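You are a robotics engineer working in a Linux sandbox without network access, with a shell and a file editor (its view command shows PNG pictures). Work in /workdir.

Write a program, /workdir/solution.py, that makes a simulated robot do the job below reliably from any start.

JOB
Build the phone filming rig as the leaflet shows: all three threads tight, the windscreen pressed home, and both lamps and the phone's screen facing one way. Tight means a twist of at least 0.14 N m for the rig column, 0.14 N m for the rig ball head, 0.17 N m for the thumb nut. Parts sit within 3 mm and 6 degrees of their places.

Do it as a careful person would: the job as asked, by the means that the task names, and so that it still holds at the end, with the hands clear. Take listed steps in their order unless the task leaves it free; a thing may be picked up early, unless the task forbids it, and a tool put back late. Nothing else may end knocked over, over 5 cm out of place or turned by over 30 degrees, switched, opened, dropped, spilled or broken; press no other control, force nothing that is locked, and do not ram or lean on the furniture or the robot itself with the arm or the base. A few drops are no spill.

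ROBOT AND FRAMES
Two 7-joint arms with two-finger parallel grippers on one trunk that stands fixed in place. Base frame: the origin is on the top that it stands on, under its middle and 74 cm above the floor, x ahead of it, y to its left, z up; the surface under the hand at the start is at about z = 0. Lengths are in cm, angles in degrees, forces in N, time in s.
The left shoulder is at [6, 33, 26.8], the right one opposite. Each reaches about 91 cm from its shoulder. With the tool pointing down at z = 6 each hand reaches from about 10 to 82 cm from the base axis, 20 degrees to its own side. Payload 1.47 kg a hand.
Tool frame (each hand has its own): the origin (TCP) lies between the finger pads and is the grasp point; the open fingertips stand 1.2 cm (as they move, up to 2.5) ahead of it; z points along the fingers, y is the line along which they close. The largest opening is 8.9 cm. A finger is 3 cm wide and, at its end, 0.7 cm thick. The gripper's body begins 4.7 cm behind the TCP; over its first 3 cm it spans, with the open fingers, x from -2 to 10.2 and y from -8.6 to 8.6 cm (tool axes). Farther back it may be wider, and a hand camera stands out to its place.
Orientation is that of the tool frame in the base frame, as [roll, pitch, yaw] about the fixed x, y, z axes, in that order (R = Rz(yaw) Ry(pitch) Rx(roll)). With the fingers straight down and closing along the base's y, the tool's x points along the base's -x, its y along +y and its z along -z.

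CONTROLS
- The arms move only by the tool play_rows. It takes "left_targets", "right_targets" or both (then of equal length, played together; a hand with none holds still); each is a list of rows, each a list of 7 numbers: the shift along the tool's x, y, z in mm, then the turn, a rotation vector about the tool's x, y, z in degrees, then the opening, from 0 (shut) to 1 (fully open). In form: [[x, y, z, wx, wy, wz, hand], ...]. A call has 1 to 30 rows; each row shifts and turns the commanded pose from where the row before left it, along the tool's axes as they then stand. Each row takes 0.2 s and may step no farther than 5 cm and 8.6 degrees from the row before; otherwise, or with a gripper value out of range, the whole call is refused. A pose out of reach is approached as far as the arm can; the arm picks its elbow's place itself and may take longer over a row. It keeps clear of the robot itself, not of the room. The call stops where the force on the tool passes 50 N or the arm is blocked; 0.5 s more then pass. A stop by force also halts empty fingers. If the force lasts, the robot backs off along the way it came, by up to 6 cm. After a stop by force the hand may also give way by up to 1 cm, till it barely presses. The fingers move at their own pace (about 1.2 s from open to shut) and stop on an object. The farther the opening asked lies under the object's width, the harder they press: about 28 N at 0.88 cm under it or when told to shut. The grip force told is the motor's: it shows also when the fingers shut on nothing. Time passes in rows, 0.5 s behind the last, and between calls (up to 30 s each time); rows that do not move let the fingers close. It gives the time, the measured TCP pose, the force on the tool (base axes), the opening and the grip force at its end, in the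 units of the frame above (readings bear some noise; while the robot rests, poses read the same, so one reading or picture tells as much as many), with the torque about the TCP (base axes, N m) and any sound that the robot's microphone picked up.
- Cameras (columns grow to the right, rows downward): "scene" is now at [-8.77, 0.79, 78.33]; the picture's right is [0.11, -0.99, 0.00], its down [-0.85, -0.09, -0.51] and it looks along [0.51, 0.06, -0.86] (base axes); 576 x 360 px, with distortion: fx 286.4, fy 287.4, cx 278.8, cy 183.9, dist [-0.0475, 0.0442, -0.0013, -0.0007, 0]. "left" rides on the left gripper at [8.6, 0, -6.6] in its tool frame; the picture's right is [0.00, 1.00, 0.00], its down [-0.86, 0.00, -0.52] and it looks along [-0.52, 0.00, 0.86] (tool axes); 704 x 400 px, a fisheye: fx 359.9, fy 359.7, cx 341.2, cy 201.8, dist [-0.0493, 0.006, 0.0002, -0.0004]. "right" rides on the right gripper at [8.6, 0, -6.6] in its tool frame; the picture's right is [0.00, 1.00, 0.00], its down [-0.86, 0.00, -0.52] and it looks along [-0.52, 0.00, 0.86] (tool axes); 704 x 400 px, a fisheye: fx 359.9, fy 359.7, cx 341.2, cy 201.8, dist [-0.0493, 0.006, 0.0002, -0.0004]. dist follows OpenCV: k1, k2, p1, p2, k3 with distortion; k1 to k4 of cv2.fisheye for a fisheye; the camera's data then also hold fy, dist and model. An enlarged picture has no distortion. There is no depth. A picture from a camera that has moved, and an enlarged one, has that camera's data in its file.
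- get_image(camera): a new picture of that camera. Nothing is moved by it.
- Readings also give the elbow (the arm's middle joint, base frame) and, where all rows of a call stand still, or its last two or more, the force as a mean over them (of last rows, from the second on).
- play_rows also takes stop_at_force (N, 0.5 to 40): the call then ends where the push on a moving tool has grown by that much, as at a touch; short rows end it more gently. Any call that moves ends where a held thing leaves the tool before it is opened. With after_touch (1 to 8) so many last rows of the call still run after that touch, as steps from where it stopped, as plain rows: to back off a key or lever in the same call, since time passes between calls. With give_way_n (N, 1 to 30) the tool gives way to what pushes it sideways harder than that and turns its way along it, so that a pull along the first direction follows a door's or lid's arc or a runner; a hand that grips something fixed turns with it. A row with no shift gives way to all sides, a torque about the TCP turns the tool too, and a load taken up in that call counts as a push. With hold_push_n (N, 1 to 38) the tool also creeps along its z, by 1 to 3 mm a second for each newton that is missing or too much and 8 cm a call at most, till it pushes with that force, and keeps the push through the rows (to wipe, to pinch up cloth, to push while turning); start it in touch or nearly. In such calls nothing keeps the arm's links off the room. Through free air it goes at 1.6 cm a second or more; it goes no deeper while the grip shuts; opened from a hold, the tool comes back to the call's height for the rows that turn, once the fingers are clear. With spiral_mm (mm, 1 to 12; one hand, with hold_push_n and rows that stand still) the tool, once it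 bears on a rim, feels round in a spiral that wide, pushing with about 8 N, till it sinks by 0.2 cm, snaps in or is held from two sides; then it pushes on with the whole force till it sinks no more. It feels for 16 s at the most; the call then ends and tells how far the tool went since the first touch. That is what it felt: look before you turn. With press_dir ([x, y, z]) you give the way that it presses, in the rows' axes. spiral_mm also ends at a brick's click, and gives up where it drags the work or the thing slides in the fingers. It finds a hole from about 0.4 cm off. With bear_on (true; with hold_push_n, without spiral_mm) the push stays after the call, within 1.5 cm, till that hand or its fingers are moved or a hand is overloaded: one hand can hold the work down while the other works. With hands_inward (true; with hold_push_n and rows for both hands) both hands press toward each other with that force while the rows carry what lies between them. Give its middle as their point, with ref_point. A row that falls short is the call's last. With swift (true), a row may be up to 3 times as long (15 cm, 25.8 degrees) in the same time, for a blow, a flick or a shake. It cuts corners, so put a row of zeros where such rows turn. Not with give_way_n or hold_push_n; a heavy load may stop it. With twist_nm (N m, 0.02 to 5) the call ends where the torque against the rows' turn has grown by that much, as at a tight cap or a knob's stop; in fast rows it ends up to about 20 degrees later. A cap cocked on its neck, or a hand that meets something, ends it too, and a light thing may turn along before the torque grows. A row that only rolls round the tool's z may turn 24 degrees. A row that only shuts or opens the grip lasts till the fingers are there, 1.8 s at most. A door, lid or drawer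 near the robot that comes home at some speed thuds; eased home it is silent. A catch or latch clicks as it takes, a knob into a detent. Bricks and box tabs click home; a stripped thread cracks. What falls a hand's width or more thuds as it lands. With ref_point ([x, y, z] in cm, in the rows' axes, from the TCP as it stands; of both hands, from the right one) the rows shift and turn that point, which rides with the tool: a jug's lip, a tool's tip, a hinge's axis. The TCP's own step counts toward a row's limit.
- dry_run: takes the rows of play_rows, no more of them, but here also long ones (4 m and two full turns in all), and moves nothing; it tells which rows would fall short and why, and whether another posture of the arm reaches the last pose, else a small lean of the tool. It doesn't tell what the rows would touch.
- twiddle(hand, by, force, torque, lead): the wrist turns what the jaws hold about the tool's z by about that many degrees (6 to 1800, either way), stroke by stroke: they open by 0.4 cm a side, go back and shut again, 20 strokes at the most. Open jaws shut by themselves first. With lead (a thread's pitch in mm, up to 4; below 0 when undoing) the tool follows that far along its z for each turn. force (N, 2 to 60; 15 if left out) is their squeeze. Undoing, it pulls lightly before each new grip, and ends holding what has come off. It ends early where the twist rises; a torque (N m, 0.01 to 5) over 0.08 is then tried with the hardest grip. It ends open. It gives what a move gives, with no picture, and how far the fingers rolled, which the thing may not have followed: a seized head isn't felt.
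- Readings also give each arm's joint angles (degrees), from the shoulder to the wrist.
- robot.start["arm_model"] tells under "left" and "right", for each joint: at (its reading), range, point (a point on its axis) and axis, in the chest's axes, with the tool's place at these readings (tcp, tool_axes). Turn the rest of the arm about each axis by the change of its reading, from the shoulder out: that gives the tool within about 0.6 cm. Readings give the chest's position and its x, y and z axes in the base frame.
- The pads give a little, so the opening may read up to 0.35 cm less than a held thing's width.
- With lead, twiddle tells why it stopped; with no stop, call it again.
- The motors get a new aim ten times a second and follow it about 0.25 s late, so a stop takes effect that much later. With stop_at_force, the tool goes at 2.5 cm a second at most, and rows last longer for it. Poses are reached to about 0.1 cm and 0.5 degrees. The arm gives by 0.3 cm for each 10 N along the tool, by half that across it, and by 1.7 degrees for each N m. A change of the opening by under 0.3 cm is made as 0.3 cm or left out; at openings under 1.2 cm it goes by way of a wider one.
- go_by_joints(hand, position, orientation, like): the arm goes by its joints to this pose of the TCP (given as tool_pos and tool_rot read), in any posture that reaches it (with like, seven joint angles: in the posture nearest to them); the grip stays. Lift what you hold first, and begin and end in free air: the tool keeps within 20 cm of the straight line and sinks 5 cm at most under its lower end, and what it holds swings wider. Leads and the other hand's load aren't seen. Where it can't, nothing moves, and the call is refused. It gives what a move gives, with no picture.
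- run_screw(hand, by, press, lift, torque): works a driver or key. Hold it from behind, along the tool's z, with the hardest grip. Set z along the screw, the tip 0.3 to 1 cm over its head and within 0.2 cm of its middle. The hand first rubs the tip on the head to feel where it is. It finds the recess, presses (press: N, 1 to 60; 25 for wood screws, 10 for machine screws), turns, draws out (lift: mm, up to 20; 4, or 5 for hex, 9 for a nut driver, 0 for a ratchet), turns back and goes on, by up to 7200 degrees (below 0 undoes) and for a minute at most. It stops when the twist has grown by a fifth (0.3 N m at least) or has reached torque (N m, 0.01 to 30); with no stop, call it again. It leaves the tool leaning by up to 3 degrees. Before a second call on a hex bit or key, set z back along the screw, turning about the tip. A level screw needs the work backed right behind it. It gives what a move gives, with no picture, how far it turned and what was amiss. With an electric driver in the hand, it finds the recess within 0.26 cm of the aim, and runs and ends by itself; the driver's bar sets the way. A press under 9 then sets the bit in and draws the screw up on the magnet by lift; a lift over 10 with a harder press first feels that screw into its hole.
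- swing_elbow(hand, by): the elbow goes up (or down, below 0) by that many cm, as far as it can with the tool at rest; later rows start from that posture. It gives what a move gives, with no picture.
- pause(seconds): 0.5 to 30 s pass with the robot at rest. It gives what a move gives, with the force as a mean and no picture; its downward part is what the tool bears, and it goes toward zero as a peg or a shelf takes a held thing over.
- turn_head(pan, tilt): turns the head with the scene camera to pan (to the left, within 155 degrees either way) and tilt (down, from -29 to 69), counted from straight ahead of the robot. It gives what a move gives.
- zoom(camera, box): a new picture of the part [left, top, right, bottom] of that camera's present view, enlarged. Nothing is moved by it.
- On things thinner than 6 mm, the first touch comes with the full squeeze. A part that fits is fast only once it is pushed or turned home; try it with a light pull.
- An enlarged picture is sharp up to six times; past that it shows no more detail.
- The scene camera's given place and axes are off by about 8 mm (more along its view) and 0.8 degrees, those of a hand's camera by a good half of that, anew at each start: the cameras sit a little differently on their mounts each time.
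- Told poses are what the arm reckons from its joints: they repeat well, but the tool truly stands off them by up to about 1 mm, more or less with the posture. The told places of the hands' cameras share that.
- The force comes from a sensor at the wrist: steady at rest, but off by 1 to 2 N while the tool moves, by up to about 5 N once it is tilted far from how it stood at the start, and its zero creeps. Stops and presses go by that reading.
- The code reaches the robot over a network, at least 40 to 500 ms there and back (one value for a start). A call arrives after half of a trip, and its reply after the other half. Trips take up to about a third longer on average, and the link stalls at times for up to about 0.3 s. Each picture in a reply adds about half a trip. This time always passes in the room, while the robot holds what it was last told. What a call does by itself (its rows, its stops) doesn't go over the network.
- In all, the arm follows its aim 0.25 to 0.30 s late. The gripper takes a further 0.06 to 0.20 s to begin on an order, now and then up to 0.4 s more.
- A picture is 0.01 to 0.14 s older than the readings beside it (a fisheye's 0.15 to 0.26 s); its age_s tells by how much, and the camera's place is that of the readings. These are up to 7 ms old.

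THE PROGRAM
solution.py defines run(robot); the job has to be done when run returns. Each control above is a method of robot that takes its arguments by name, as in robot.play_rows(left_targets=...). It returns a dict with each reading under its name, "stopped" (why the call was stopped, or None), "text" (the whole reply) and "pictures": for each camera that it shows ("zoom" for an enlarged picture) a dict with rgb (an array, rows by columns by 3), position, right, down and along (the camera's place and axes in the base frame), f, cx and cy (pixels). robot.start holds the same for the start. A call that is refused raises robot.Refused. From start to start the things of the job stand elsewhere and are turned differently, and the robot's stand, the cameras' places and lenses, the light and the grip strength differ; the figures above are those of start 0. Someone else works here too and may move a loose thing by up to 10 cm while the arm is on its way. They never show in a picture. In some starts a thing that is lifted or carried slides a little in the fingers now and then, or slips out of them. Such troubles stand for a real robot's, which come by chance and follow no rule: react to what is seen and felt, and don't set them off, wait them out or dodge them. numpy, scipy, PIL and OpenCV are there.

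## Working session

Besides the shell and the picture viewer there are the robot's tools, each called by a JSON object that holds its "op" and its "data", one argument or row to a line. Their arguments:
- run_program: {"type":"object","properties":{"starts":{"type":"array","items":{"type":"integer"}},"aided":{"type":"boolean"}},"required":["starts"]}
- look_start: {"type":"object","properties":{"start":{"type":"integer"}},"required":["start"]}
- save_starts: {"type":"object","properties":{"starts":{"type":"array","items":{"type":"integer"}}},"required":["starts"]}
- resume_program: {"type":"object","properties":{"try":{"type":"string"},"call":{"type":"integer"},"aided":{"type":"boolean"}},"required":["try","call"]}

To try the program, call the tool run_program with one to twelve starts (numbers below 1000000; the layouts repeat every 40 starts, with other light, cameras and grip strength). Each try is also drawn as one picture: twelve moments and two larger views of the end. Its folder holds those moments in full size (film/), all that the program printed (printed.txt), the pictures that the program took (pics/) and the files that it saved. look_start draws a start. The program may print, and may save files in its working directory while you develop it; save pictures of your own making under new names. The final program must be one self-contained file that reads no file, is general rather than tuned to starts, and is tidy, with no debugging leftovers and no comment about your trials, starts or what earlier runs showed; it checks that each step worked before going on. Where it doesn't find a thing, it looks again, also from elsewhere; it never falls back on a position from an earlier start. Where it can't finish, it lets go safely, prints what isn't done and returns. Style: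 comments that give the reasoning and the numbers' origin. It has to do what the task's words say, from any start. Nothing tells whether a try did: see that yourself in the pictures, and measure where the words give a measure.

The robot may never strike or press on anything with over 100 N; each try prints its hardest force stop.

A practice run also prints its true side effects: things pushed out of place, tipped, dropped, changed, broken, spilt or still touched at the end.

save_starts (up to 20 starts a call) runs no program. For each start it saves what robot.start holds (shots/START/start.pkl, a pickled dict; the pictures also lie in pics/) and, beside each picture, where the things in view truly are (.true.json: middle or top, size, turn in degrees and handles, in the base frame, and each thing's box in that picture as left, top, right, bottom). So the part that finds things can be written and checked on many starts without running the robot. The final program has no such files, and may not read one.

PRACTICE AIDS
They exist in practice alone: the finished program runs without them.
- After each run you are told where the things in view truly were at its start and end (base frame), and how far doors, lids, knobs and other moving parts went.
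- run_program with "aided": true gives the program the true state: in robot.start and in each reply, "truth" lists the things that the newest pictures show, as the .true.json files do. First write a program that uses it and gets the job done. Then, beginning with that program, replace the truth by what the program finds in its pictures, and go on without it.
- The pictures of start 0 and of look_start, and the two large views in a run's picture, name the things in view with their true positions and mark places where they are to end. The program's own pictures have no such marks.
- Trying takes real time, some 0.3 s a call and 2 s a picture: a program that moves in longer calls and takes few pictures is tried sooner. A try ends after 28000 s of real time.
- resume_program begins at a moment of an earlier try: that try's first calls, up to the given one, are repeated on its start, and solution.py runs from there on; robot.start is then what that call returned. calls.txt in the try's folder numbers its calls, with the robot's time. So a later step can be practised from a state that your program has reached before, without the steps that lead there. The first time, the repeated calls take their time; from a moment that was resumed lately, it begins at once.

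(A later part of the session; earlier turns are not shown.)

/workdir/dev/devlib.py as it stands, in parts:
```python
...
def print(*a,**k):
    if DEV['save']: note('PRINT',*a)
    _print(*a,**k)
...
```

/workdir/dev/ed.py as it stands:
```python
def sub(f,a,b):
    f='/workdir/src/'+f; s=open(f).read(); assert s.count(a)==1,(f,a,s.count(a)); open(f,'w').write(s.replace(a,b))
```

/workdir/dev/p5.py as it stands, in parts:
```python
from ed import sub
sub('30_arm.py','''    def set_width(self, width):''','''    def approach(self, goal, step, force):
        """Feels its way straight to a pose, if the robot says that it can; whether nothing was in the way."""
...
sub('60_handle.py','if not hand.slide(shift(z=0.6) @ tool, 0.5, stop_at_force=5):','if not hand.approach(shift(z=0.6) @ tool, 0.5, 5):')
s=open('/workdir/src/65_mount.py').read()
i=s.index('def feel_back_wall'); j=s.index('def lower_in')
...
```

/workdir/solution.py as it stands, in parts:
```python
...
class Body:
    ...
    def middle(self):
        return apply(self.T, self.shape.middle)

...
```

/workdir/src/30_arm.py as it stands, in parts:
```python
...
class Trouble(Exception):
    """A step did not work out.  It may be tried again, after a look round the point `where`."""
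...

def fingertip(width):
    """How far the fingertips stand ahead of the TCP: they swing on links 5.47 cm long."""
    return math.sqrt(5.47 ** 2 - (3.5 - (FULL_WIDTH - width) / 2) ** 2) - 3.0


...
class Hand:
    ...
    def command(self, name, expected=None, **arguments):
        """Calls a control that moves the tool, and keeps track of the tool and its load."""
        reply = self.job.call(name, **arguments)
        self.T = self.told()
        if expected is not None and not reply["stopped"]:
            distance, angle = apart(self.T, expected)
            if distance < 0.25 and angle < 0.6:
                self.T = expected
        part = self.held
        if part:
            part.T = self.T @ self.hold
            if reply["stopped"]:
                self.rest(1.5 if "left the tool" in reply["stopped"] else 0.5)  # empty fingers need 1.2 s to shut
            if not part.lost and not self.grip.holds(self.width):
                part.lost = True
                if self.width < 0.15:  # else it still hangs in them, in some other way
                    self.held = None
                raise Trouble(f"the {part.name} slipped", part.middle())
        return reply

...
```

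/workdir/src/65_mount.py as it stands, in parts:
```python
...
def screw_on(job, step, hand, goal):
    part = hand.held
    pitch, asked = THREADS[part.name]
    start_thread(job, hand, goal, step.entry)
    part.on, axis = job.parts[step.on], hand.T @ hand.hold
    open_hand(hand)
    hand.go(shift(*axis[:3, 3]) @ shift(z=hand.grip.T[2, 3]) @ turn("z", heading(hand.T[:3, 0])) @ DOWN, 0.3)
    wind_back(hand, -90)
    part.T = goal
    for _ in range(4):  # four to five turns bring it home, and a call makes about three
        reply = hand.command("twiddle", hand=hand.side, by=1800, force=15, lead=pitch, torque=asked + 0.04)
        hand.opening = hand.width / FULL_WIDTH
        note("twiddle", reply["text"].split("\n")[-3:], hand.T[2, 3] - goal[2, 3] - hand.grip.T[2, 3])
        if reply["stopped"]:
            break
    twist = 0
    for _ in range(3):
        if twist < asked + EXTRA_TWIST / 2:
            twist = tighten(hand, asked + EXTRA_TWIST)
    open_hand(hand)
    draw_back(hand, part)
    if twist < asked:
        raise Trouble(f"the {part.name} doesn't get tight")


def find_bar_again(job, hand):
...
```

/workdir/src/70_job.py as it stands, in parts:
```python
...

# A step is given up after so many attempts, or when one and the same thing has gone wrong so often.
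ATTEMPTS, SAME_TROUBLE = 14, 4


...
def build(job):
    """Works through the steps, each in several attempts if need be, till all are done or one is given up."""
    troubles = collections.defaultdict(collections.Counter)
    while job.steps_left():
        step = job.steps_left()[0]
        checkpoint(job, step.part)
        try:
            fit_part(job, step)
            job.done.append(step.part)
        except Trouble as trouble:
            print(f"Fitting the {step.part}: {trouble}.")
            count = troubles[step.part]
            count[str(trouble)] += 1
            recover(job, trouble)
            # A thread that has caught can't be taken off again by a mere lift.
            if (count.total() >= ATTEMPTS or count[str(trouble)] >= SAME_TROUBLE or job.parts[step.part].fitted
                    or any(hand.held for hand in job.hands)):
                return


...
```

{"op": "run_program", "data": {
  "starts": [2004,2016,2023,2037,2051,2068]
}}

```text
start 2004: the program ran to its end; ended at 1845 s after 835 calls; force stops 0; side effects: none; picture: runs/041_start2004/film.png
truly, at the start (base frame, cm): cross bar middle [35.5, 38.3, 1.2], turned -76.0 degrees; video lamp middle [24.0, -0.6, 3.4], turned -126.0 degrees; white lamp filter middle [37.0, -29.0, 4.8], turned -90.0 degrees; video lamp middle [60.2, -29.7, 3.4], turned 62.0 degrees; orange lamp filter middle [41.0, -29.0, 4.8], turned -90.0 degrees; phone cradle middle [52.7, -11.4, 3.5], turned 6.0 degrees; teal phone middle [45.5, -29.0, 8.0], turned -90.0 degrees; rig microphone middle [43.3, -12.2, 3.8], turned -158.0 degrees; rig column middle [8.4, 19.3, 1.2], turned -60.0 degrees; rig ball head middle [21.1, 18.7, 1.9], turned -103.0 degrees; thumb nut middle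 [30.7, 16.1, 1.1], turned 116.0 degrees; foam windscreen middle [50.4, 0.7, 1.7], turned 89.0 degrees; weighted rig base middle [37.5, 5.5, 1.4], turned -90.0 degrees; leaflet middle [68.9, -0.1, 13.3], turned -92.0 degrees
truly, at the end (base frame, cm): cross bar middle [37.6, 5.5, 15.3], turned -103.0 degrees; video lamp middle [40.8, 19.6, 18.6], turned -103.0 degrees; white lamp filter middle [39.8, 19.9, 20.5], turned -103.0 degrees; video lamp middle [34.1, -8.5, 18.7], turned -104.0 degrees; orange lamp filter middle [33.1, -8.2, 20.5], turned -104.0 degrees; phone cradle middle [39.1, 11.7, 18.8], turned -102.0 degrees; teal phone middle [39.1, 11.7, 24.9], turned -102.0 degrees; rig microphone middle [36.1, -0.7, 19.1], turned -103.0 degrees; rig column middle [37.5, 5.5, 5.4], turned 105.0 degrees; rig ball head middle [37.9, 5.3, 12.0], turned -36.0 degrees; thumb nut middle [37.5, 5.6, 16.4], turned 36.0 degrees; foam windscreen middle [36.1, -0.7, 22.2], turned -155.0 degrees
Fitting the lamp 2: the lamp 2 isn't where it was.
The rig is built.

start 2016: the program ran to its end; ended at 1421 s after 781 calls; force stops 0; side effects: none; picture: runs/041_start2016/film.png
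truly, at the start (base frame, cm): cross bar middle [24.0, 42.5, 1.2], turned -121.0 degrees; video lamp middle [55.8, -31.8, 3.4], turned -106.0 degrees; white lamp filter middle [37.0, -29.0, 4.8], turned -90.0 degrees; video lamp middle [52.0, 5.0, 3.4], turned 151.0 degrees; orange lamp filter middle [41.0, -29.0, 4.8], turned -90.0 degrees; phone cradle middle [50.9, -17.1, 3.5], turned -155.0 degrees; teal phone middle [45.5, -29.0, 8.0], turned -90.0 degrees; rig microphone middle [26.2, 4.8, 3.8], turned 117.0 degrees; rig column middle [38.7, 24.6, 1.2], turned 131.0 degrees; rig ball head middle [16.9, 21.8, 1.9], turned -54.0 degrees; thumb nut middle [19.8, 8.9, 1.1], turned 171.0 degrees; foam windscreen middle [26.7, -7.9, 1.7], turned 172.0 degrees; weighted rig base middle [37.5, 5.5, 1.4], turned -90.0 degrees; leaflet middle [69.3, 6.5, 13.3], turned -90.0 degrees
truly, at the end (base frame, cm): cross bar middle [37.5, 5.5, 15.3], turned 78.0 degrees; video lamp middle [34.4, -8.6, 18.7], turned -102.0 degrees; white lamp filter middle [39.2, 20.0, 20.5], turned -102.0 degrees; video lamp middle [40.2, 19.8, 18.6], turned -102.0 degrees; orange lamp filter middle [33.4, -8.4, 20.5], turned -101.0 degrees; phone cradle middle [38.8, 11.8, 18.8], turned -101.0 degrees; teal phone middle [38.8, 11.8, 24.9], turned -101.0 degrees; rig microphone middle [36.2, -0.7, 19.1], turned 78.0 degrees; rig column middle [37.5, 5.6, 5.4], turned -60.0 degrees; rig ball head middle [37.9, 5.3, 12.0], turned -35.0 degrees; thumb nut middle [37.5, 5.6, 16.4], turned 69.0 degrees; foam windscreen middle [36.2, -0.7, 22.2], turned -2.0 degrees
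Fitting the bar: the bar slipped.
The rig is built.

start 2023: the program ran to its end; ended at 1467 s after 798 calls; force stops 0; side effects: none; picture: runs/041_start2023/film.png
truly, at the start (base frame, cm): cross bar middle [18.9, 10.8, 1.2], turned -60.0 degrees; video lamp middle [36.7, -28.5, 3.4], turned 97.0 degrees; white lamp filter middle [37.0, -49.0, 4.8], turned -90.0 degrees; video lamp middle [45.3, -37.2, 3.4], turned -97.0 degrees; orange lamp filter middle [41.0, -49.0, 4.8], turned -90.0 degrees; phone cradle middle [38.7, -63.2, 3.5], turned -83.0 degrees; teal phone middle [45.5, -49.0, 8.0], turned -90.0 degrees; rig microphone middle [40.2, -42.5, 3.8], turned 162.0 degrees; rig column middle [26.3, -26.3, 1.2], turned 109.0 degrees; rig ball head middle [55.4, 23.1, 1.9], turned 9.0 degrees; thumb nut middle [37.0, 12.6, 1.1], turned -89.0 degrees; foam windscreen middle [52.7, -60.8, 1.7], turned -66.0 degrees; leaflet middle [62.8, -10.1, 13.3], turned -98.0 degrees; weighted rig base middle [37.5, -14.5, 1.4], turned -90.0 degrees
truly, at the end (base frame, cm): cross bar middle [37.4, -14.5, 15.3], turned -106.0 degrees; video lamp middle [41.3, -0.6, 18.6], turned -105.0 degrees; white lamp filter middle [40.3, -0.3, 20.5], turned 75.0 degrees; video lamp middle [33.3, -28.4, 18.7], turned -105.0 degrees; orange lamp filter middle [32.3, -28.1, 20.5], turned -105.0 degrees; phone cradle middle [39.1, -8.4, 18.8], turned -106.0 degrees; teal phone middle [39.1, -8.3, 24.9], turned -106.0 degrees; rig microphone middle [35.7, -20.7, 19.1], turned 164.0 degrees; rig column middle [37.5, -14.5, 5.4], turned 24.0 degrees; rig ball head middle [37.8, -14.2, 12.0], turned 42.0 degrees; thumb nut middle [37.5, -14.5, 16.4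], turned -152.0 degrees; foam windscreen middle [35.7, -20.7, 22.2], turned 142.0 degrees
The rig is built.

start 2037: the program ran to its end; ended at 1506 s after 837 calls; force stops 0; side effects: none; picture: runs/041_start2037/film.png
truly, at the start (base frame, cm): cross bar middle [32.2, 33.0, 1.2], turned 15.0 degrees; video lamp middle [32.8, -21.9, 3.4], turned -42.0 degrees; white lamp filter middle [32.0, -44.0, 4.8], turned -90.0 degrees; video lamp middle [42.0, -25.1, 3.4], turned -93.0 degrees; orange lamp filter middle [36.0, -44.0, 4.8], turned -90.0 degrees; phone cradle middle [27.0, -47.8, 3.5], turned 62.0 degrees; teal phone middle [40.5, -44.0, 8.0], turned -90.0 degrees; rig microphone middle [31.4, 2.7, 3.8], turned 135.0 degrees; rig column middle [29.4, 14.5, 1.2], turned 180.0 degrees; rig ball head middle [20.3, 4.5, 1.9], turned 15.0 degrees; thumb nut middle [12.7, 10.9, 1.1], turned 50.0 degrees; foam windscreen middle [9.8, -14.9, 1.7], turned -7.0 degrees; leaflet middle [60.1, -10.8, 13.3], turned -83.0 degrees; weighted rig base middle [32.5, -9.5, 1.4], turned -90.0 degrees
truly, at the end (base frame, cm): cross bar middle [32.6, -9.5, 15.3], turned 88.0 degrees; video lamp middle [32.9, 5.0, 18.6], turned -91.0 degrees; white lamp filter middle [31.9, 5.0, 20.5], turned 89.0 degrees; video lamp middle [31.9, -23.9, 18.7], turned -92.0 degrees; orange lamp filter middle [30.9, -23.9, 20.5], turned -92.0 degrees; phone cradle middle [32.8, -3.1, 18.8], turned -93.0 degrees; teal phone middle [32.7, -3.0, 24.9], turned -93.0 degrees; rig microphone middle [32.4, -15.9, 19.1], turned 88.0 degrees; rig column middle [32.5, -9.5, 5.4], turned -3.0 degrees; rig ball head middle [32.9, -9.6, 12.0], turned -10.0 degrees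; thumb nut middle [32.5, -9.5, 16.4], turned -87.0 degrees; foam windscreen middle [32.4, -15.8, 22.2], turned 34.0 degrees
Fitting the column: the column slipped.
The rig is built.

start 2051: the program ran to its end; ended at 1577 s after 896 calls; force stops 0; side effects: none; picture: runs/041_start2051/film.png
truly, at the start (base frame, cm): cross bar middle [16.6, 48.6, 1.2], turned -5.0 degrees; video lamp middle [45.7, -23.5, 3.4], turned 129.0 degrees; white lamp filter middle [32.0, -24.0, 4.8], turned -90.0 degrees; video lamp middle [23.6, -5.2, 3.4], turned 58.0 degrees; orange lamp filter middle [36.0, -24.0, 4.8], turned -90.0 degrees; phone cradle middle [34.5, -2.1, 3.5], turned 92.0 degrees; teal phone middle [40.5, -24.0, 8.0], turned -90.0 degrees; rig microphone middle [45.0, 1.8, 3.8], turned 9.0 degrees; rig column middle [18.1, 7.9, 1.2], turned 118.0 degrees; rig ball head middle [34.7, 29.4, 1.9], turned -154.0 degrees; thumb nut middle [23.0, 23.1, 1.1], turned 147.0 degrees; foam windscreen middle [16.1, -3.2, 1.7], turned 162.0 degrees; leaflet middle [61.8, 5.8, 13.3], turned -86.0 degrees; weighted rig base middle [32.5, 10.5, 1.4], turned -90.0 degrees
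truly, at the end (base frame, cm): cross bar middle [32.5, 10.6, 15.3], turned -95.0 degrees; video lamp middle [31.1, -3.9, 18.7], turned -95.0 degrees; white lamp filter middle [32.5, 25.1, 20.5], turned -95.0 degrees; video lamp middle [33.5, 25.0, 18.6], turned -95.0 degrees; orange lamp filter middle [30.0, -3.8, 20.5], turned -95.0 degrees; phone cradle middle [33.0, 17.0, 18.8], turned -95.0 degrees; teal phone middle [33.1, 17.0, 24.9], turned -95.0 degrees; rig microphone middle [31.9, 4.2, 19.1], turned -5.0 degrees; rig column middle [32.5, 10.5, 5.4], turned 73.0 degrees; rig ball head middle [32.7, 10.9, 12.0], turned 56.0 degrees; thumb nut middle [32.5, 10.5, 16.4], turned 111.0 degrees; foam windscreen middle [31.9, 4.2, 22.2], turned -2.0 degrees
Fitting the bar: the windscreen isn't where it was.
The rig is built.

start 2068: the program ran to its end; ended at 1902 s after 980 calls; force stops 0; side effects: none; picture: runs/041_start2068/film.png
truly, at the start (base frame, cm): cross bar middle [20.9, 1.5, 1.2], turned -82.0 degrees; video lamp middle [46.0, -16.8, 3.4], turned 168.0 degrees; white lamp filter middle [37.0, -39.0, 4.8], turned -90.0 degrees; video lamp middle [47.5, -23.2, 3.4], turned 3.0 degrees; orange lamp filter middle [41.0, -39.0, 4.8], turned -90.0 degrees; phone cradle middle [17.6, -36.7, 3.5], turned 96.0 degrees; teal phone middle [45.5, -39.0, 8.0], turned -90.0 degrees; rig microphone middle [41.2, -24.8, 3.8], turned 179.0 degrees; rig column middle [31.6, -18.4, 1.2], turned 35.0 degrees; rig ball head middle [45.9, 26.1, 1.9], turned -10.0 degrees; thumb nut middle [10.0, 18.4, 1.1], turned 27.0 degrees; foam windscreen middle [51.8, -9.9, 1.7], turned -144.0 degrees; leaflet middle [68.2, 3.7, 13.3],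 turned -87.0 degrees; weighted rig base middle [37.5, -4.5, 1.4], turned -90.0 degrees
truly, at the end (base frame, cm): cross bar middle [37.5, -4.4, 15.3], turned -98.0 degrees; video lamp middle [39.5, 10.0, 18.6], turned -99.0 degrees; white lamp filter middle [38.4, 10.2, 20.5], turned -99.0 degrees; video lamp middle [35.3, -18.7, 18.7], turned -98.0 degrees; orange lamp filter middle [34.2, -18.5, 20.5], turned -98.0 degrees; phone cradle middle [38.4, 1.9, 18.8], turned -99.0 degrees; teal phone middle [38.4, 2.0, 24.9], turned -99.0 degrees; rig microphone middle [36.6, -10.8, 19.1], turned 172.0 degrees; rig column middle [37.5, -4.5, 5.4], turned 39.0 degrees; rig ball head middle [37.1, -4.6, 12.0], turned -169.0 degrees; thumb nut middle [37.5, -4.5, 16.4], turned 1.0 degrees; foam windscreen middle [36.6, -10.8, 22.2], turned 62.0 degrees
Fitting the ball head: the ball head slipped.
Fitting the ball head: the ball head slipped.
Fitting the ball head: the ball head slipped.
Fitting the bar: the windscreen isn't where it was.
Fitting the bar: the bar isn't where it was.
The rig is built.
```

View /workdir/runs/041_start2068/film.png

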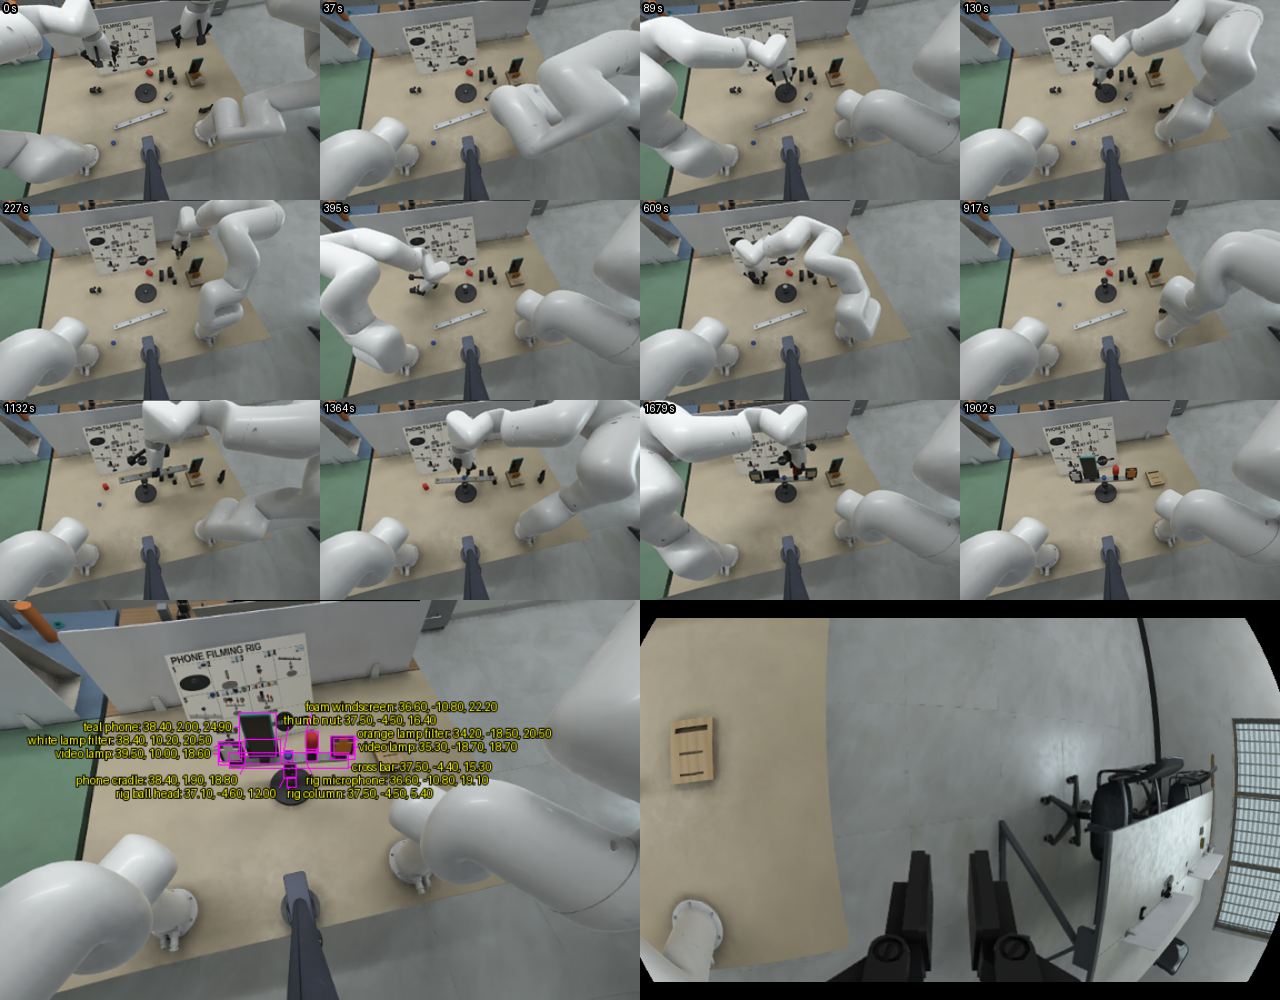

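```bash
cd /workdir && md5sum solution.py && sed -n 170,380p runs/041_start2068/calls.txt | awk '{printf "%s:%s ", $1, substr($4,1,4)} END{print ""}'; ls runs/041_start2068/pics | grep png | sed 's/_zoom.png//' | tr '\n' ' '; cat dev/mont.py
```

```text
6bfea516768ce28791fe04441e3e7e24  solution.py
170:paus 171:play 172:play 173:paus 174:zoom 175:go_b 176:go_b 177:play 178:go_b 179:go_b 180:paus 181:zoom 182:go_b 183:go_b 184:paus 185:zoom 186:play 187:dry_ 188:play 189:play 190:paus 191:zoom 192:play 193:go_b 194:go_b 195:paus 196:zoom 197:dry_ 198:play 199:play 200:paus 201:play 202:play 203:paus 204:zoom 205:play 206:go_b 207:go_b 208:paus 209:zoom 210:go_b 211:paus 212:zoom 213:play 214:dry_ 215:play 216:play 217:paus 218:zoom 219:play 220:go_b 221:paus 222:play 223:go_b 224:paus 225:zoom 226:go_b 227:paus 228:zoom 229:go_b 230:paus 231:zoom 232:play 233:go_b 234:paus 235:zoom 236:go_b 237:go_b 238:paus 239:zoom 240:play 241:dry_ 242:play 243:play 244:paus 245:zoom 246:play 247:go_b 248:paus 249:play 250:go_b 251:paus 252:zoom 253:go_b 254:paus 255:zoom 256:go_b 257:paus 258:zoom 259:play 260:go_b 261:paus 262:zoom 263:go_b 264:go_b 265:paus 266:zoom 267:play 268:dry_ 269:play 270:play 271:paus 272:zoom 273:play 274:go_b 275:paus 276:play 277:go_b 278:paus 279:zoom 280:go_b 281:paus 282:zoom 283:go_b 284:paus 285:zoom 286:go_b 287:go_b 288:play 289:go_b 290:go_b 291:go_b 292:paus 293:zoom 294:go_b 295:go_b 296:paus 297:zoom 298:play 299:dry_ 300:play 301:play 302:paus 303:zoom 304:play 305:go_b 306:go_b 307:paus 308:zoom 309:dry_ 310:play 311:play 312:paus 313:play 314:play 315:paus 316:zoom 317:go_b 318:go_b 319:play 320:go_b 321:go_b 322:paus 323:zoom 324:go_b 325:go_b 326:paus 327:zoom 328:play 329:dry_ 330:play 331:play 332:paus 333:zoom 334:play 335:go_b 336:go_b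 337:paus 338:zoom 339:dry_ 340:play 341:play 342:paus 343:play 344:play 345:paus 346:zoom 347:play 348:go_b 349:go_b 350:paus 351:zoom 352:go_b 353:paus 354:zoom 355:play 356:dry_ 357:play 358:play 359:paus 360:zoom 361:play 362:go_b 363:go_b 364:paus 365:zoom 366:go_b 367:paus 368:zoom 369:go_b 370:go_b 371:paus 372:zoom 373:play 374:play 375:paus 376:play 377:paus 378:play 379:play 380:play 
000_left.png 000_right.png 000_scene.png 011 015 020 023 031 035 040 043 051 055 059 062 066 070 074 077 085 089 093 096 1001 1006 1009 100 1015 1020 1023 1026 1027 1039 103 107 110 116 121 127 134 144 149 153 159 165 168 173 206 214 218 225 230 239 244 247 254 261 264 267 272 276 282 290 293 296 300 305 311 318 322 325 334 338 344 349 358 365 369 376 381 389 394 398 404 409 412 416 453 460 463 470 474 482 488 492 499 504 512 517 522 528 532 540 546 549 552 557 561 567 573 581 590 593 598 601 604 608 611 617 622 625 630 641 646 649 655 660 663 668 706 709 714 718 724 728 731 735 746 752 757 763 769 773 776 787 792 796 802 808 812 815 826 831 835 841 846 850 854 871 877 881 887 892 895 899 918 924 927 933 938 942 946 947 960 965 969 975 979 983 986 987 import cv2,numpy as np,sys
def mont(files,cols,size=520,out='/workdir/dev/v.png',gamma=1.0,rot=False):
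    ims=[]
    for f in files:
        a=cv2.imread(f) if isinstance(f,str) else f
        if rot: a=a[::-1,::-1]
        a=(255*(a/255.)**gamma).astype(np.uint8)
        s=size/a.shape[1]; a=cv2.resize(a,None,fx=s,fy=s,interpolation=cv2.INTER_AREA)
        a=a[:,:size]
        if a.shape[1]<size: a=np.pad(a,((0,0),(0,size-a.shape[1]),(0,0)))
        ims.append(a)
    H=max(a.shape[0] for a in ims); ims=[np.pad(a,((0,H-a.shape[0]),(0,0),(0,0))) for a in ims]
    while len(ims)%cols: ims.append(ims[0]*0)
    cv2.imwrite(out,np.vstack([np.hstack(ims[i:i+cols]) for i in range(0,len(ims),cols)]))
if __name__=='__main__':
    mont(sys.argv[4:],int(sys.argv[1]),int(sys.argv[2]),gamma=float(sys.argv[3]))
```

```bash
cd /workdir/runs/041_start2068/pics && python /workdir/dev/mont.py 4 380 0.7 $(for n in 230 239 244 247 254 261 264 267 272 276 282 290 293 296 300 305 311 318 322 325; do echo ${n}_zoom.png; done); sed -n '217,222p;244,249p;271,276p' ../calls.txt
```

```text
217 439.6 s pause
218 439.9 s zoom
219 442.5 s play_rows
220 444.3 s go_by_joints
221 446.5 s pause
222 448.8 s play_rows
244 480.1 s pause
245 480.4 s zoom
246 483.0 s play_rows
247 486.6 s go_by_joints
248 488.8 s pause
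249 491.0 s play_rows
271 528.3 s pause
272 528.5 s zoom
273 531.1 s play_rows
274 533.8 s go_by_joints
275 536.0 s pause
276 538.3 s play_rows
```

View /workdir/dev/v.png

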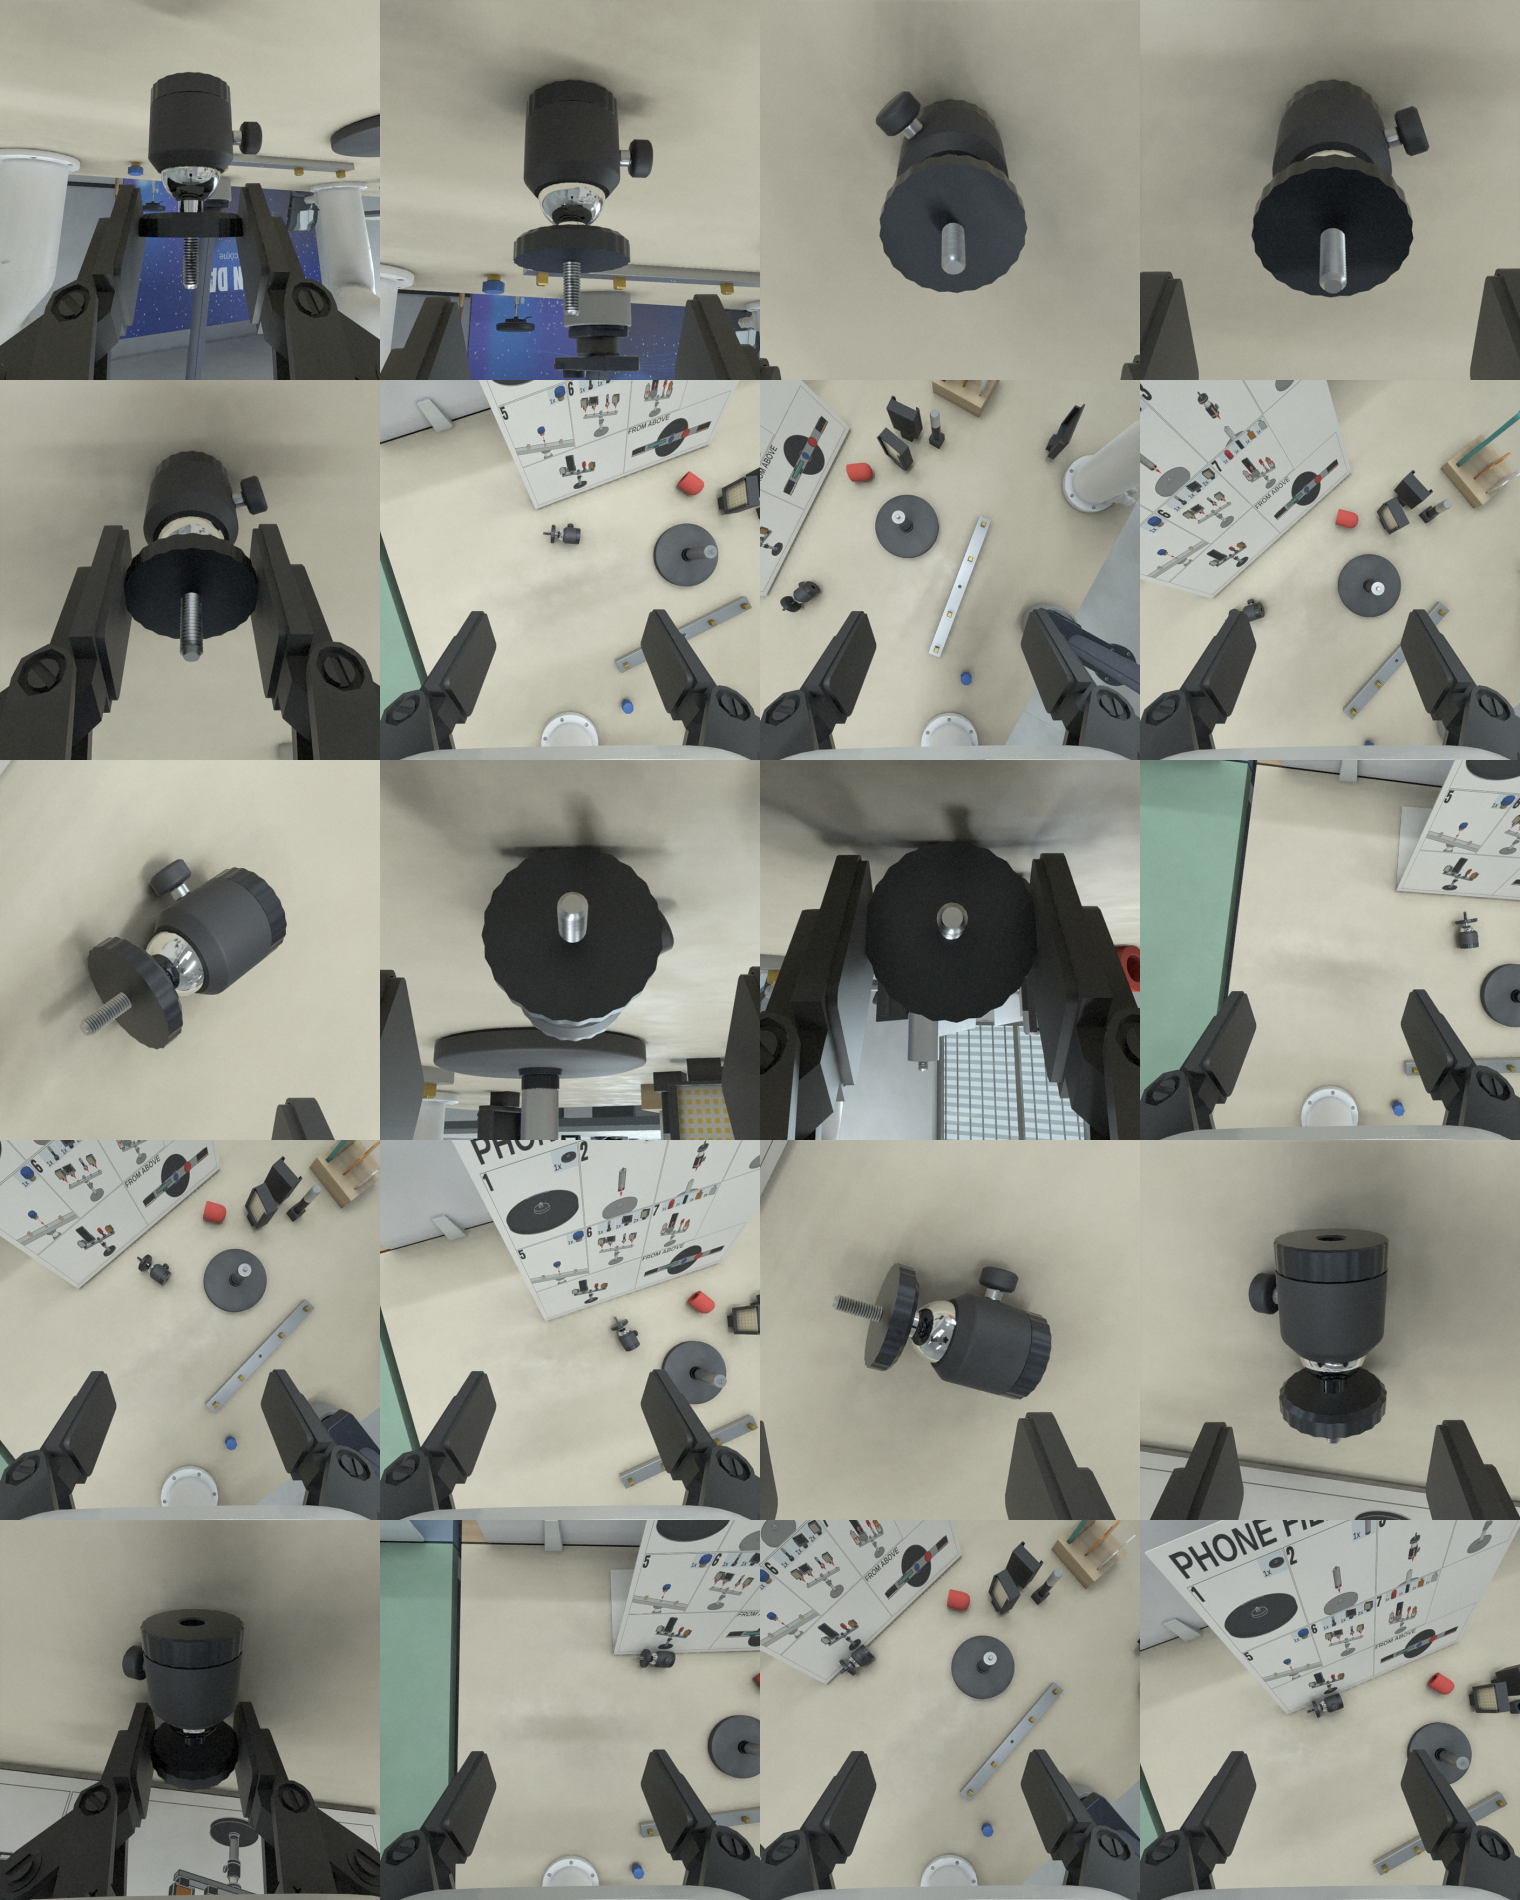

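```bash
cd /workdir/dev && python - <<'EOF'
from ed import sub
sub('30_arm.py','''def fingertip(width):''','''class Slip(Trouble):
    """A part has left its grip."""


def fingertip(width):''')
sub('30_arm.py','raise Trouble(f"the {part.name} slipped", part.middle())','raise Slip(f"the {part.name} slipped", part.middle())')
sub('70_job.py','''# A step is given up after so many attempts, or when one and the same thing has gone wrong so often.
''','''# A step is given up after so many attempts, or when one and the same thing has gone wrong so often.
# Slips come by chance and say nothing about the next attempt, so only the first limit holds for them.
''')
sub('70_job.py','''            # A thread that has caught can't be taken off again by a mere lift.
            if (count.total() >= ATTEMPTS or count[str(trouble)] >= SAME_TROUBLE or job.parts[step.part].fitted
                    or any(hand.held for hand in job.hands)):
                return
''','''            hopeless = count.total() >= ATTEMPTS or count[str(trouble)] >= SAME_TROUBLE and not isinstance(trouble, Slip)
            # A thread that has caught can't be taken off again by a mere lift.
            if hopeless or job.parts[step.part].fitted or any(hand.held for hand in job.hands):
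                return
'''.replace("hopeless = count.total() >= ATTEMPTS or count[str(trouble)] >= SAME_TROUBLE and not isinstance(trouble, Slip)","stuck = count[str(trouble)] >= SAME_TROUBLE and not isinstance(trouble, Slip)").replace("if hopeless or","if stuck or count.total() >= ATTEMPTS or"))
sub('65_mount.py','''        raise Trouble(f"the {part.name} doesn't get tight")
''','''        raise Trouble(f"the {part.name} doesn't get tight")
    print(f"The {part.name} is tight at {twist:.2f} N m.")
''')
EOF
python final.py && diff final_v1.py ../solution.py; cp ../solution.py final_v2.py; md5sum ../solution.py
```

```text
2519 lines; longest 121 ; over 120: 1
unused def run
529a530,533
> class Slip(Trouble):
>     """A part has left its grip."""
> 
> 
824c828
<                 raise Trouble(f"the {part.name} slipped", part.middle())
---
>                 raise Slip(f"the {part.name} slipped", part.middle())
2336a2341
>     print(f"The {part.name} is tight at {twist:.2f} N m.")
2353a2359
> # Slips come by chance and say nothing about the next attempt, so only the first limit holds for them.
2487a2494
>             stuck = count[str(trouble)] >= SAME_TROUBLE and not isinstance(trouble, Slip)
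2489,2490c2496
<             if (count.total() >= ATTEMPTS or count[str(trouble)] >= SAME_TROUBLE or job.parts[step.part].fitted
<                     or any(hand.held for hand in job.hands)):
---
>             if stuck or count.total() >= ATTEMPTS or job.parts[step.part].fitted or any(hand.held for hand in job.hands):
32593cc84f18ab3457c60016011bf69e  ../solution.py
```

{"op": "run_program", "data": {
  "starts": [3006,3018,3029,3047,3055,3073]
}}

```text
start 3006: the program ran to its end; ended at 1664 s after 864 calls; force stops 0; side effects: none; picture: runs/042_start3006/film.png
truly, at the start (base frame, cm): cross bar middle [22.5, 9.0, 1.2], turned -90.0 degrees; video lamp middle [52.3, 8.4, 3.4], turned 52.0 degrees; white lamp filter middle [37.0, -29.0, 4.8], turned -90.0 degrees; video lamp middle [46.1, -14.0, 3.4], turned -5.0 degrees; orange lamp filter middle [41.0, -29.0, 4.8], turned -90.0 degrees; phone cradle middle [19.2, -21.8, 3.5], turned -132.0 degrees; teal phone middle [45.5, -29.0, 8.0], turned -90.0 degrees; rig microphone middle [34.2, -12.4, 3.8], turned -54.0 degrees; rig column middle [24.6, 30.1, 1.2], turned 41.0 degrees; rig ball head middle [45.9, 32.8, 1.9], turned 178.0 degrees; thumb nut middle [29.0, 18.3, 1.1], turned 51.0 degrees; foam windscreen middle [52.1, -20.1, 1.7], turned 43.0 degrees; weighted rig base middle [37.5, 5.5, 1.4], turned -90.0 degrees; leaflet middle [68.2, -1.0, 13.3], turned -90.0 degrees
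truly, at the end (base frame, cm): cross bar middle [37.5, 5.6, 15.3], turned -98.0 degrees; video lamp middle [39.5, 19.9, 18.6], turned -98.0 degrees; white lamp filter middle [38.4, 20.1, 20.5], turned -98.0 degrees; video lamp middle [35.3, -8.7, 18.7], turned -98.0 degrees; orange lamp filter middle [34.2, -8.5, 20.5], turned -98.0 degrees; phone cradle middle [38.4, 11.9, 18.8], turned -99.0 degrees; teal phone middle [38.4, 12.0, 24.9], turned -99.0 degrees; rig microphone middle [36.6, -0.7, 19.1], turned -98.0 degrees; rig column middle [37.5, 5.5, 5.4], turned -106.0 degrees; rig ball head middle [37.9, 5.8, 12.0], turned 27.0 degrees; thumb nut middle [37.5, 5.6, 16.4], turned -111.0 degrees; foam windscreen middle [36.6, -0.7, 22.2], turned -27.0 degrees
The column is tight at 0.21 N m.
The ball head is tight at 0.26 N m.
The nut is tight at 0.26 N m.
The rig is built.

start 3018: the program ran to its end; ended at 1757 s after 830 calls; force stops 0; side effects: none; picture: runs/042_start3018/film.png
truly, at the start (base frame, cm): cross bar middle [28.3, 45.0, 1.2], turned 0.0 degrees; video lamp middle [46.0, -19.3, 3.4], turned 5.0 degrees; white lamp filter middle [37.0, -29.0, 4.8], turned -90.0 degrees; video lamp middle [35.1, -35.3, 3.4], turned 4.0 degrees; orange lamp filter middle [41.0, -29.0, 4.8], turned -90.0 degrees; phone cradle middle [15.6, -8.6, 3.5], turned -33.0 degrees; teal phone middle [45.5, -29.0, 8.0], turned -90.0 degrees; rig microphone middle [16.9, -38.6, 3.8], turned 69.0 degrees; rig column middle [34.6, 36.2, 1.2], turned 139.0 degrees; rig ball head middle [23.8, 6.4, 1.9], turned 135.0 degrees; thumb nut middle [47.3, 6.0, 1.1], turned 2.0 degrees; foam windscreen middle [31.3, -14.1, 1.7], turned -60.0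 degrees; leaflet middle [64.1, 16.2, 13.3], turned -98.0 degrees; weighted rig base middle [37.5, 5.5, 1.4], turned -90.0 degrees
truly, at the end (base frame, cm): cross bar middle [37.4, 5.5, 15.3], turned -108.0 degrees; video lamp middle [41.6, 19.4, 18.6], turned -108.0 degrees; white lamp filter middle [40.6, 19.7, 20.5], turned -108.0 degrees; video lamp middle [32.9, -8.3, 18.7], turned -108.0 degrees; orange lamp filter middle [31.8, -7.9, 20.5], turned -108.0 degrees; phone cradle middle [39.4, 11.5, 18.8], turned -108.0 degrees; teal phone middle [39.3, 11.6, 24.9], turned -108.0 degrees; rig microphone middle [35.5, -0.6, 19.1], turned 73.0 degrees; rig column middle [37.5, 5.5, 5.4], turned -49.0 degrees; rig ball head middle [37.7, 5.9, 12.0], turned 60.0 degrees; thumb nut middle [37.5, 5.5, 16.4], turned -47.0 degrees; foam windscreen middle [35.5, -0.6, 22.2], turned 169.0 degrees
Fitting the column: the column isn't where it was.
The column is tight at 0.21 N m.
The ball head is tight at 0.22 N m.
The nut is tight at 0.21 N m.
The rig is built.

start 3029: the program ran to its end; ended at 1634 s after 870 calls; force stops 0; side effects: none; picture: runs/042_start3029/film.png
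truly, at the start (base frame, cm): cross bar middle [46.9, 38.5, 1.2], turned 87.0 degrees; video lamp middle [22.6, -28.7, 3.4], turned -164.0 degrees; white lamp filter middle [37.0, -29.0, 4.8], turned -90.0 degrees; video lamp middle [60.0, -34.7, 3.4], turned -125.0 degrees; orange lamp filter middle [41.0, -29.0, 4.8], turned -90.0 degrees; phone cradle middle [52.2, -6.7, 3.5], turned 108.0 degrees; teal phone middle [45.5, -29.0, 8.0], turned -90.0 degrees; rig microphone middle [23.3, -17.1, 3.8], turned -11.0 degrees; rig column middle [17.1, 20.3, 1.2], turned 112.0 degrees; rig ball head middle [19.5, 8.2, 1.9], turned -87.0 degrees; thumb nut middle [31.8, 38.0, 1.1], turned 152.0 degrees; foam windscreen middle [37.6, -6.2, 1.7], turned 113.0 degrees; weighted rig base middle [37.5, 5.5, 1.4], turned -90.0 degrees; leaflet middle [67.5, -6.8, 13.3], turned -92.0 degrees
truly, at the end (base frame, cm): cross bar middle [37.5, 5.5, 15.3], turned 78.0 degrees; video lamp middle [40.5, 19.7, 18.6], turned -102.0 degrees; white lamp filter middle [39.5, 19.9, 20.5], turned -103.0 degrees; video lamp middle [34.2, -8.6, 18.7], turned -103.0 degrees; orange lamp filter middle [33.2, -8.3, 20.5], turned -103.0 degrees; phone cradle middle [38.9, 11.8, 18.8], turned -103.0 degrees; teal phone middle [38.9, 11.8, 24.9], turned -103.0 degrees; rig microphone middle [36.2, -0.8, 19.1], turned -12.0 degrees; rig column middle [37.5, 5.5, 5.4], turned 72.0 degrees; rig ball head middle [37.6, 6.0, 12.0], turned 83.0 degrees; thumb nut middle [37.5, 5.5, 16.4], turned 69.0 degrees; foam windscreen middle [36.2, -0.8, 22.2], turned 142.0 degrees
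The column is tight at 0.21 N m.
The ball head is tight at 0.26 N m.
Fitting the bar: the windscreen isn't where it was.
Fitting the bar: the windscreen isn't where it was.
Fitting the bar: the windscreen isn't where it was.
The nut is tight at 0.27 N m.
The rig is built.

start 3047: the program ran to its end; ended at 1649 s after 843 calls; force stops 0; side effects: none; picture: runs/042_start3047/film.png
truly, at the start (base frame, cm): cross bar middle [19.8, 56.6, 1.2], turned -137.0 degrees; video lamp middle [24.7, 19.8, 3.4], turned -107.0 degrees; white lamp filter middle [37.0, -9.0, 4.8], turned -90.0 degrees; video lamp middle [59.8, -17.3, 3.4], turned -152.0 degrees; orange lamp filter middle [41.0, -9.0, 4.8], turned -90.0 degrees; phone cradle middle [27.6, -12.8, 3.5], turned -16.0 degrees; teal phone middle [45.5, -9.0, 8.0], turned -90.0 degrees; rig microphone middle [25.0, -5.1, 3.8], turned -156.0 degrees; rig column middle [44.2, 13.4, 1.2], turned -41.0 degrees; rig ball head middle [24.7, 29.7, 1.9], turned -82.0 degrees; thumb nut middle [35.2, 39.8, 1.1], turned 169.0 degrees; foam windscreen middle [32.8, 8.6, 1.7], turned 101.0 degrees; leaflet middle [68.4, 30.0, 13.3], turned -93.0 degrees; weighted rig base middle [37.5, 25.5, 1.4], turned -90.0 degrees
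truly, at the end (base frame, cm): cross bar middle [37.6, 25.5, 15.3], turned 78.0 degrees; video lamp middle [40.4, 39.8, 18.6], turned -102.0 degrees; white lamp filter middle [39.4, 40.0, 20.5], turned -102.0 degrees; video lamp middle [34.5, 11.4, 18.7], turned -101.0 degrees; orange lamp filter middle [33.4, 11.5, 20.5], turned -101.0 degrees; phone cradle middle [38.8, 31.8, 18.8], turned -101.0 degrees; teal phone middle [38.8, 31.8, 24.9], turned -101.0 degrees; rig microphone middle [36.3, 19.3, 19.1], turned -102.0 degrees; rig column middle [37.5, 25.5, 5.4], turned 150.0 degrees; rig ball head middle [37.9, 25.3, 12.0], turned -37.0 degrees; thumb nut middle [37.5, 25.5, 16.4], turned 124.0 degrees; foam windscreen middle [36.3, 19.3, 22.2], turned -3.0 degrees
The column is tight at 0.20 N m.
The ball head is tight at 0.25 N m.
The nut is tight at 0.25 N m.
The rig is built.

start 3055: the program ran to its end; ended at 1773 s after 834 calls; force stops 0; side effects: none; picture: runs/042_start3055/film.png
truly, at the start (base frame, cm): cross bar middle [40.6, -8.1, 1.2], turned 170.0 degrees; video lamp middle [55.3, -52.7, 3.4], turned -179.0 degrees; white lamp filter middle [37.0, -59.0, 4.8], turned -90.0 degrees; video lamp middle [10.0, -56.9, 3.4], turned 5.0 degrees; orange lamp filter middle [41.0, -59.0, 4.8], turned -90.0 degrees; phone cradle middle [46.5, -46.7, 3.5], turned -98.0 degrees; teal phone middle [45.5, -59.0, 8.0], turned -90.0 degrees; rig microphone middle [36.3, -48.6, 3.8], turned 61.0 degrees; rig column middle [53.8, -23.1, 1.2], turned -37.0 degrees; rig ball head middle [12.3, -4.0, 1.9], turned -24.0 degrees; thumb nut middle [48.1, 8.5, 1.1], turned 84.0 degrees; foam windscreen middle [25.4, -19.4, 1.7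], turned -14.0 degrees; weighted rig base middle [37.5, -24.5, 1.4], turned -90.0 degrees; leaflet middle [70.0, -22.9, 13.3], turned -92.0 degrees
truly, at the end (base frame, cm): cross bar middle [37.5, -24.5, 15.3], turned 87.0 degrees; video lamp middle [38.3, -10.1, 18.6], turned -93.0 degrees; white lamp filter middle [37.2, -10.0, 20.5], turned 87.0 degrees; video lamp middle [36.5, -39.0, 18.7], turned -94.0 degrees; orange lamp filter middle [35.5, -38.9, 20.5], turned -94.0 degrees; phone cradle middle [37.9, -18.2, 18.8], turned -94.0 degrees; teal phone middle [37.9, -18.2, 24.9], turned -94.0 degrees; rig microphone middle [37.2, -30.9, 19.1], turned 87.0 degrees; rig column middle [37.5, -24.5, 5.4], turned -114.0 degrees; rig ball head middle [37.9, -24.5, 12.0], turned -7.0 degrees; thumb nut middle [37.5, -24.5, 16.4], turned 20.0 degrees; foam windscreen middle [37.2, -30.9, 22.2], turned 11.0 degrees
Fitting the column: the column isn't where it was.
The column is tight at 0.29 N m.
The ball head is tight at 0.24 N m.
The nut is tight at 0.28 N m.
The rig is built.

start 3073: the program ran to its end; ended at 1661 s after 854 calls; force stops 0; side effects: none; picture: runs/042_start3073/film.png
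truly, at the start (base frame, cm): cross bar middle [31.6, 26.8, 1.2], turned 170.0 degrees; video lamp middle [41.3, -35.4, 3.4], turned 43.0 degrees; white lamp filter middle [37.0, -44.0, 4.8], turned -90.0 degrees; video lamp middle [24.2, -41.6, 3.4], turned 20.0 degrees; orange lamp filter middle [41.0, -44.0, 4.8], turned -90.0 degrees; phone cradle middle [59.7, -35.2, 3.5], turned -176.0 degrees; teal phone middle [45.5, -44.0, 8.0], turned -90.0 degrees; rig microphone middle [49.7, -6.2, 3.8], turned 65.0 degrees; rig column middle [21.5, -14.2, 1.2], turned -55.0 degrees; rig ball head middle [30.2, 5.1, 1.9], turned 165.0 degrees; thumb nut middle [44.6, 8.3, 1.1], turned 112.0 degrees; foam windscreen middle [35.0, -24.3, 1.7], turned -176.0 degrees; leaflet middle [69.0, -3.2, 13.3], turned -92.0 degrees; weighted rig base middle [37.5, -9.5, 1.4], turned -90.0 degrees
truly, at the end (base frame, cm): cross bar middle [37.5, -9.5, 15.3], turned 82.0 degrees; video lamp middle [39.5, 4.9, 18.6], turned -97.0 degrees; white lamp filter middle [38.5, 5.0, 20.5], turned -97.0 degrees; video lamp middle [35.4, -23.8, 18.7], turned -98.0 degrees; orange lamp filter middle [34.3, -23.6, 20.5], turned -98.0 degrees; phone cradle middle [38.5, -3.2, 18.8], turned -98.0 degrees; teal phone middle [38.5, -3.1, 24.9], turned -98.0 degrees; rig microphone middle [36.6, -15.8, 19.1], turned 82.0 degrees; rig column middle [37.5, -9.5, 5.4], turned -177.0 degrees; rig ball head middle [38.0, -9.4, 12.0], turned 15.0 degrees; thumb nut middle [37.5, -9.5, 16.4], turned 58.0 degrees; foam windscreen middle [36.6, -15.8, 22.2], turned -60.0 degrees
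The column is tight at 0.26 N m.
The ball head is tight at 0.23 N m.
The nut is tight at 0.27 N m.
Fitting the windscreen: the fingers missed the windscreen.
The rig is built.
```

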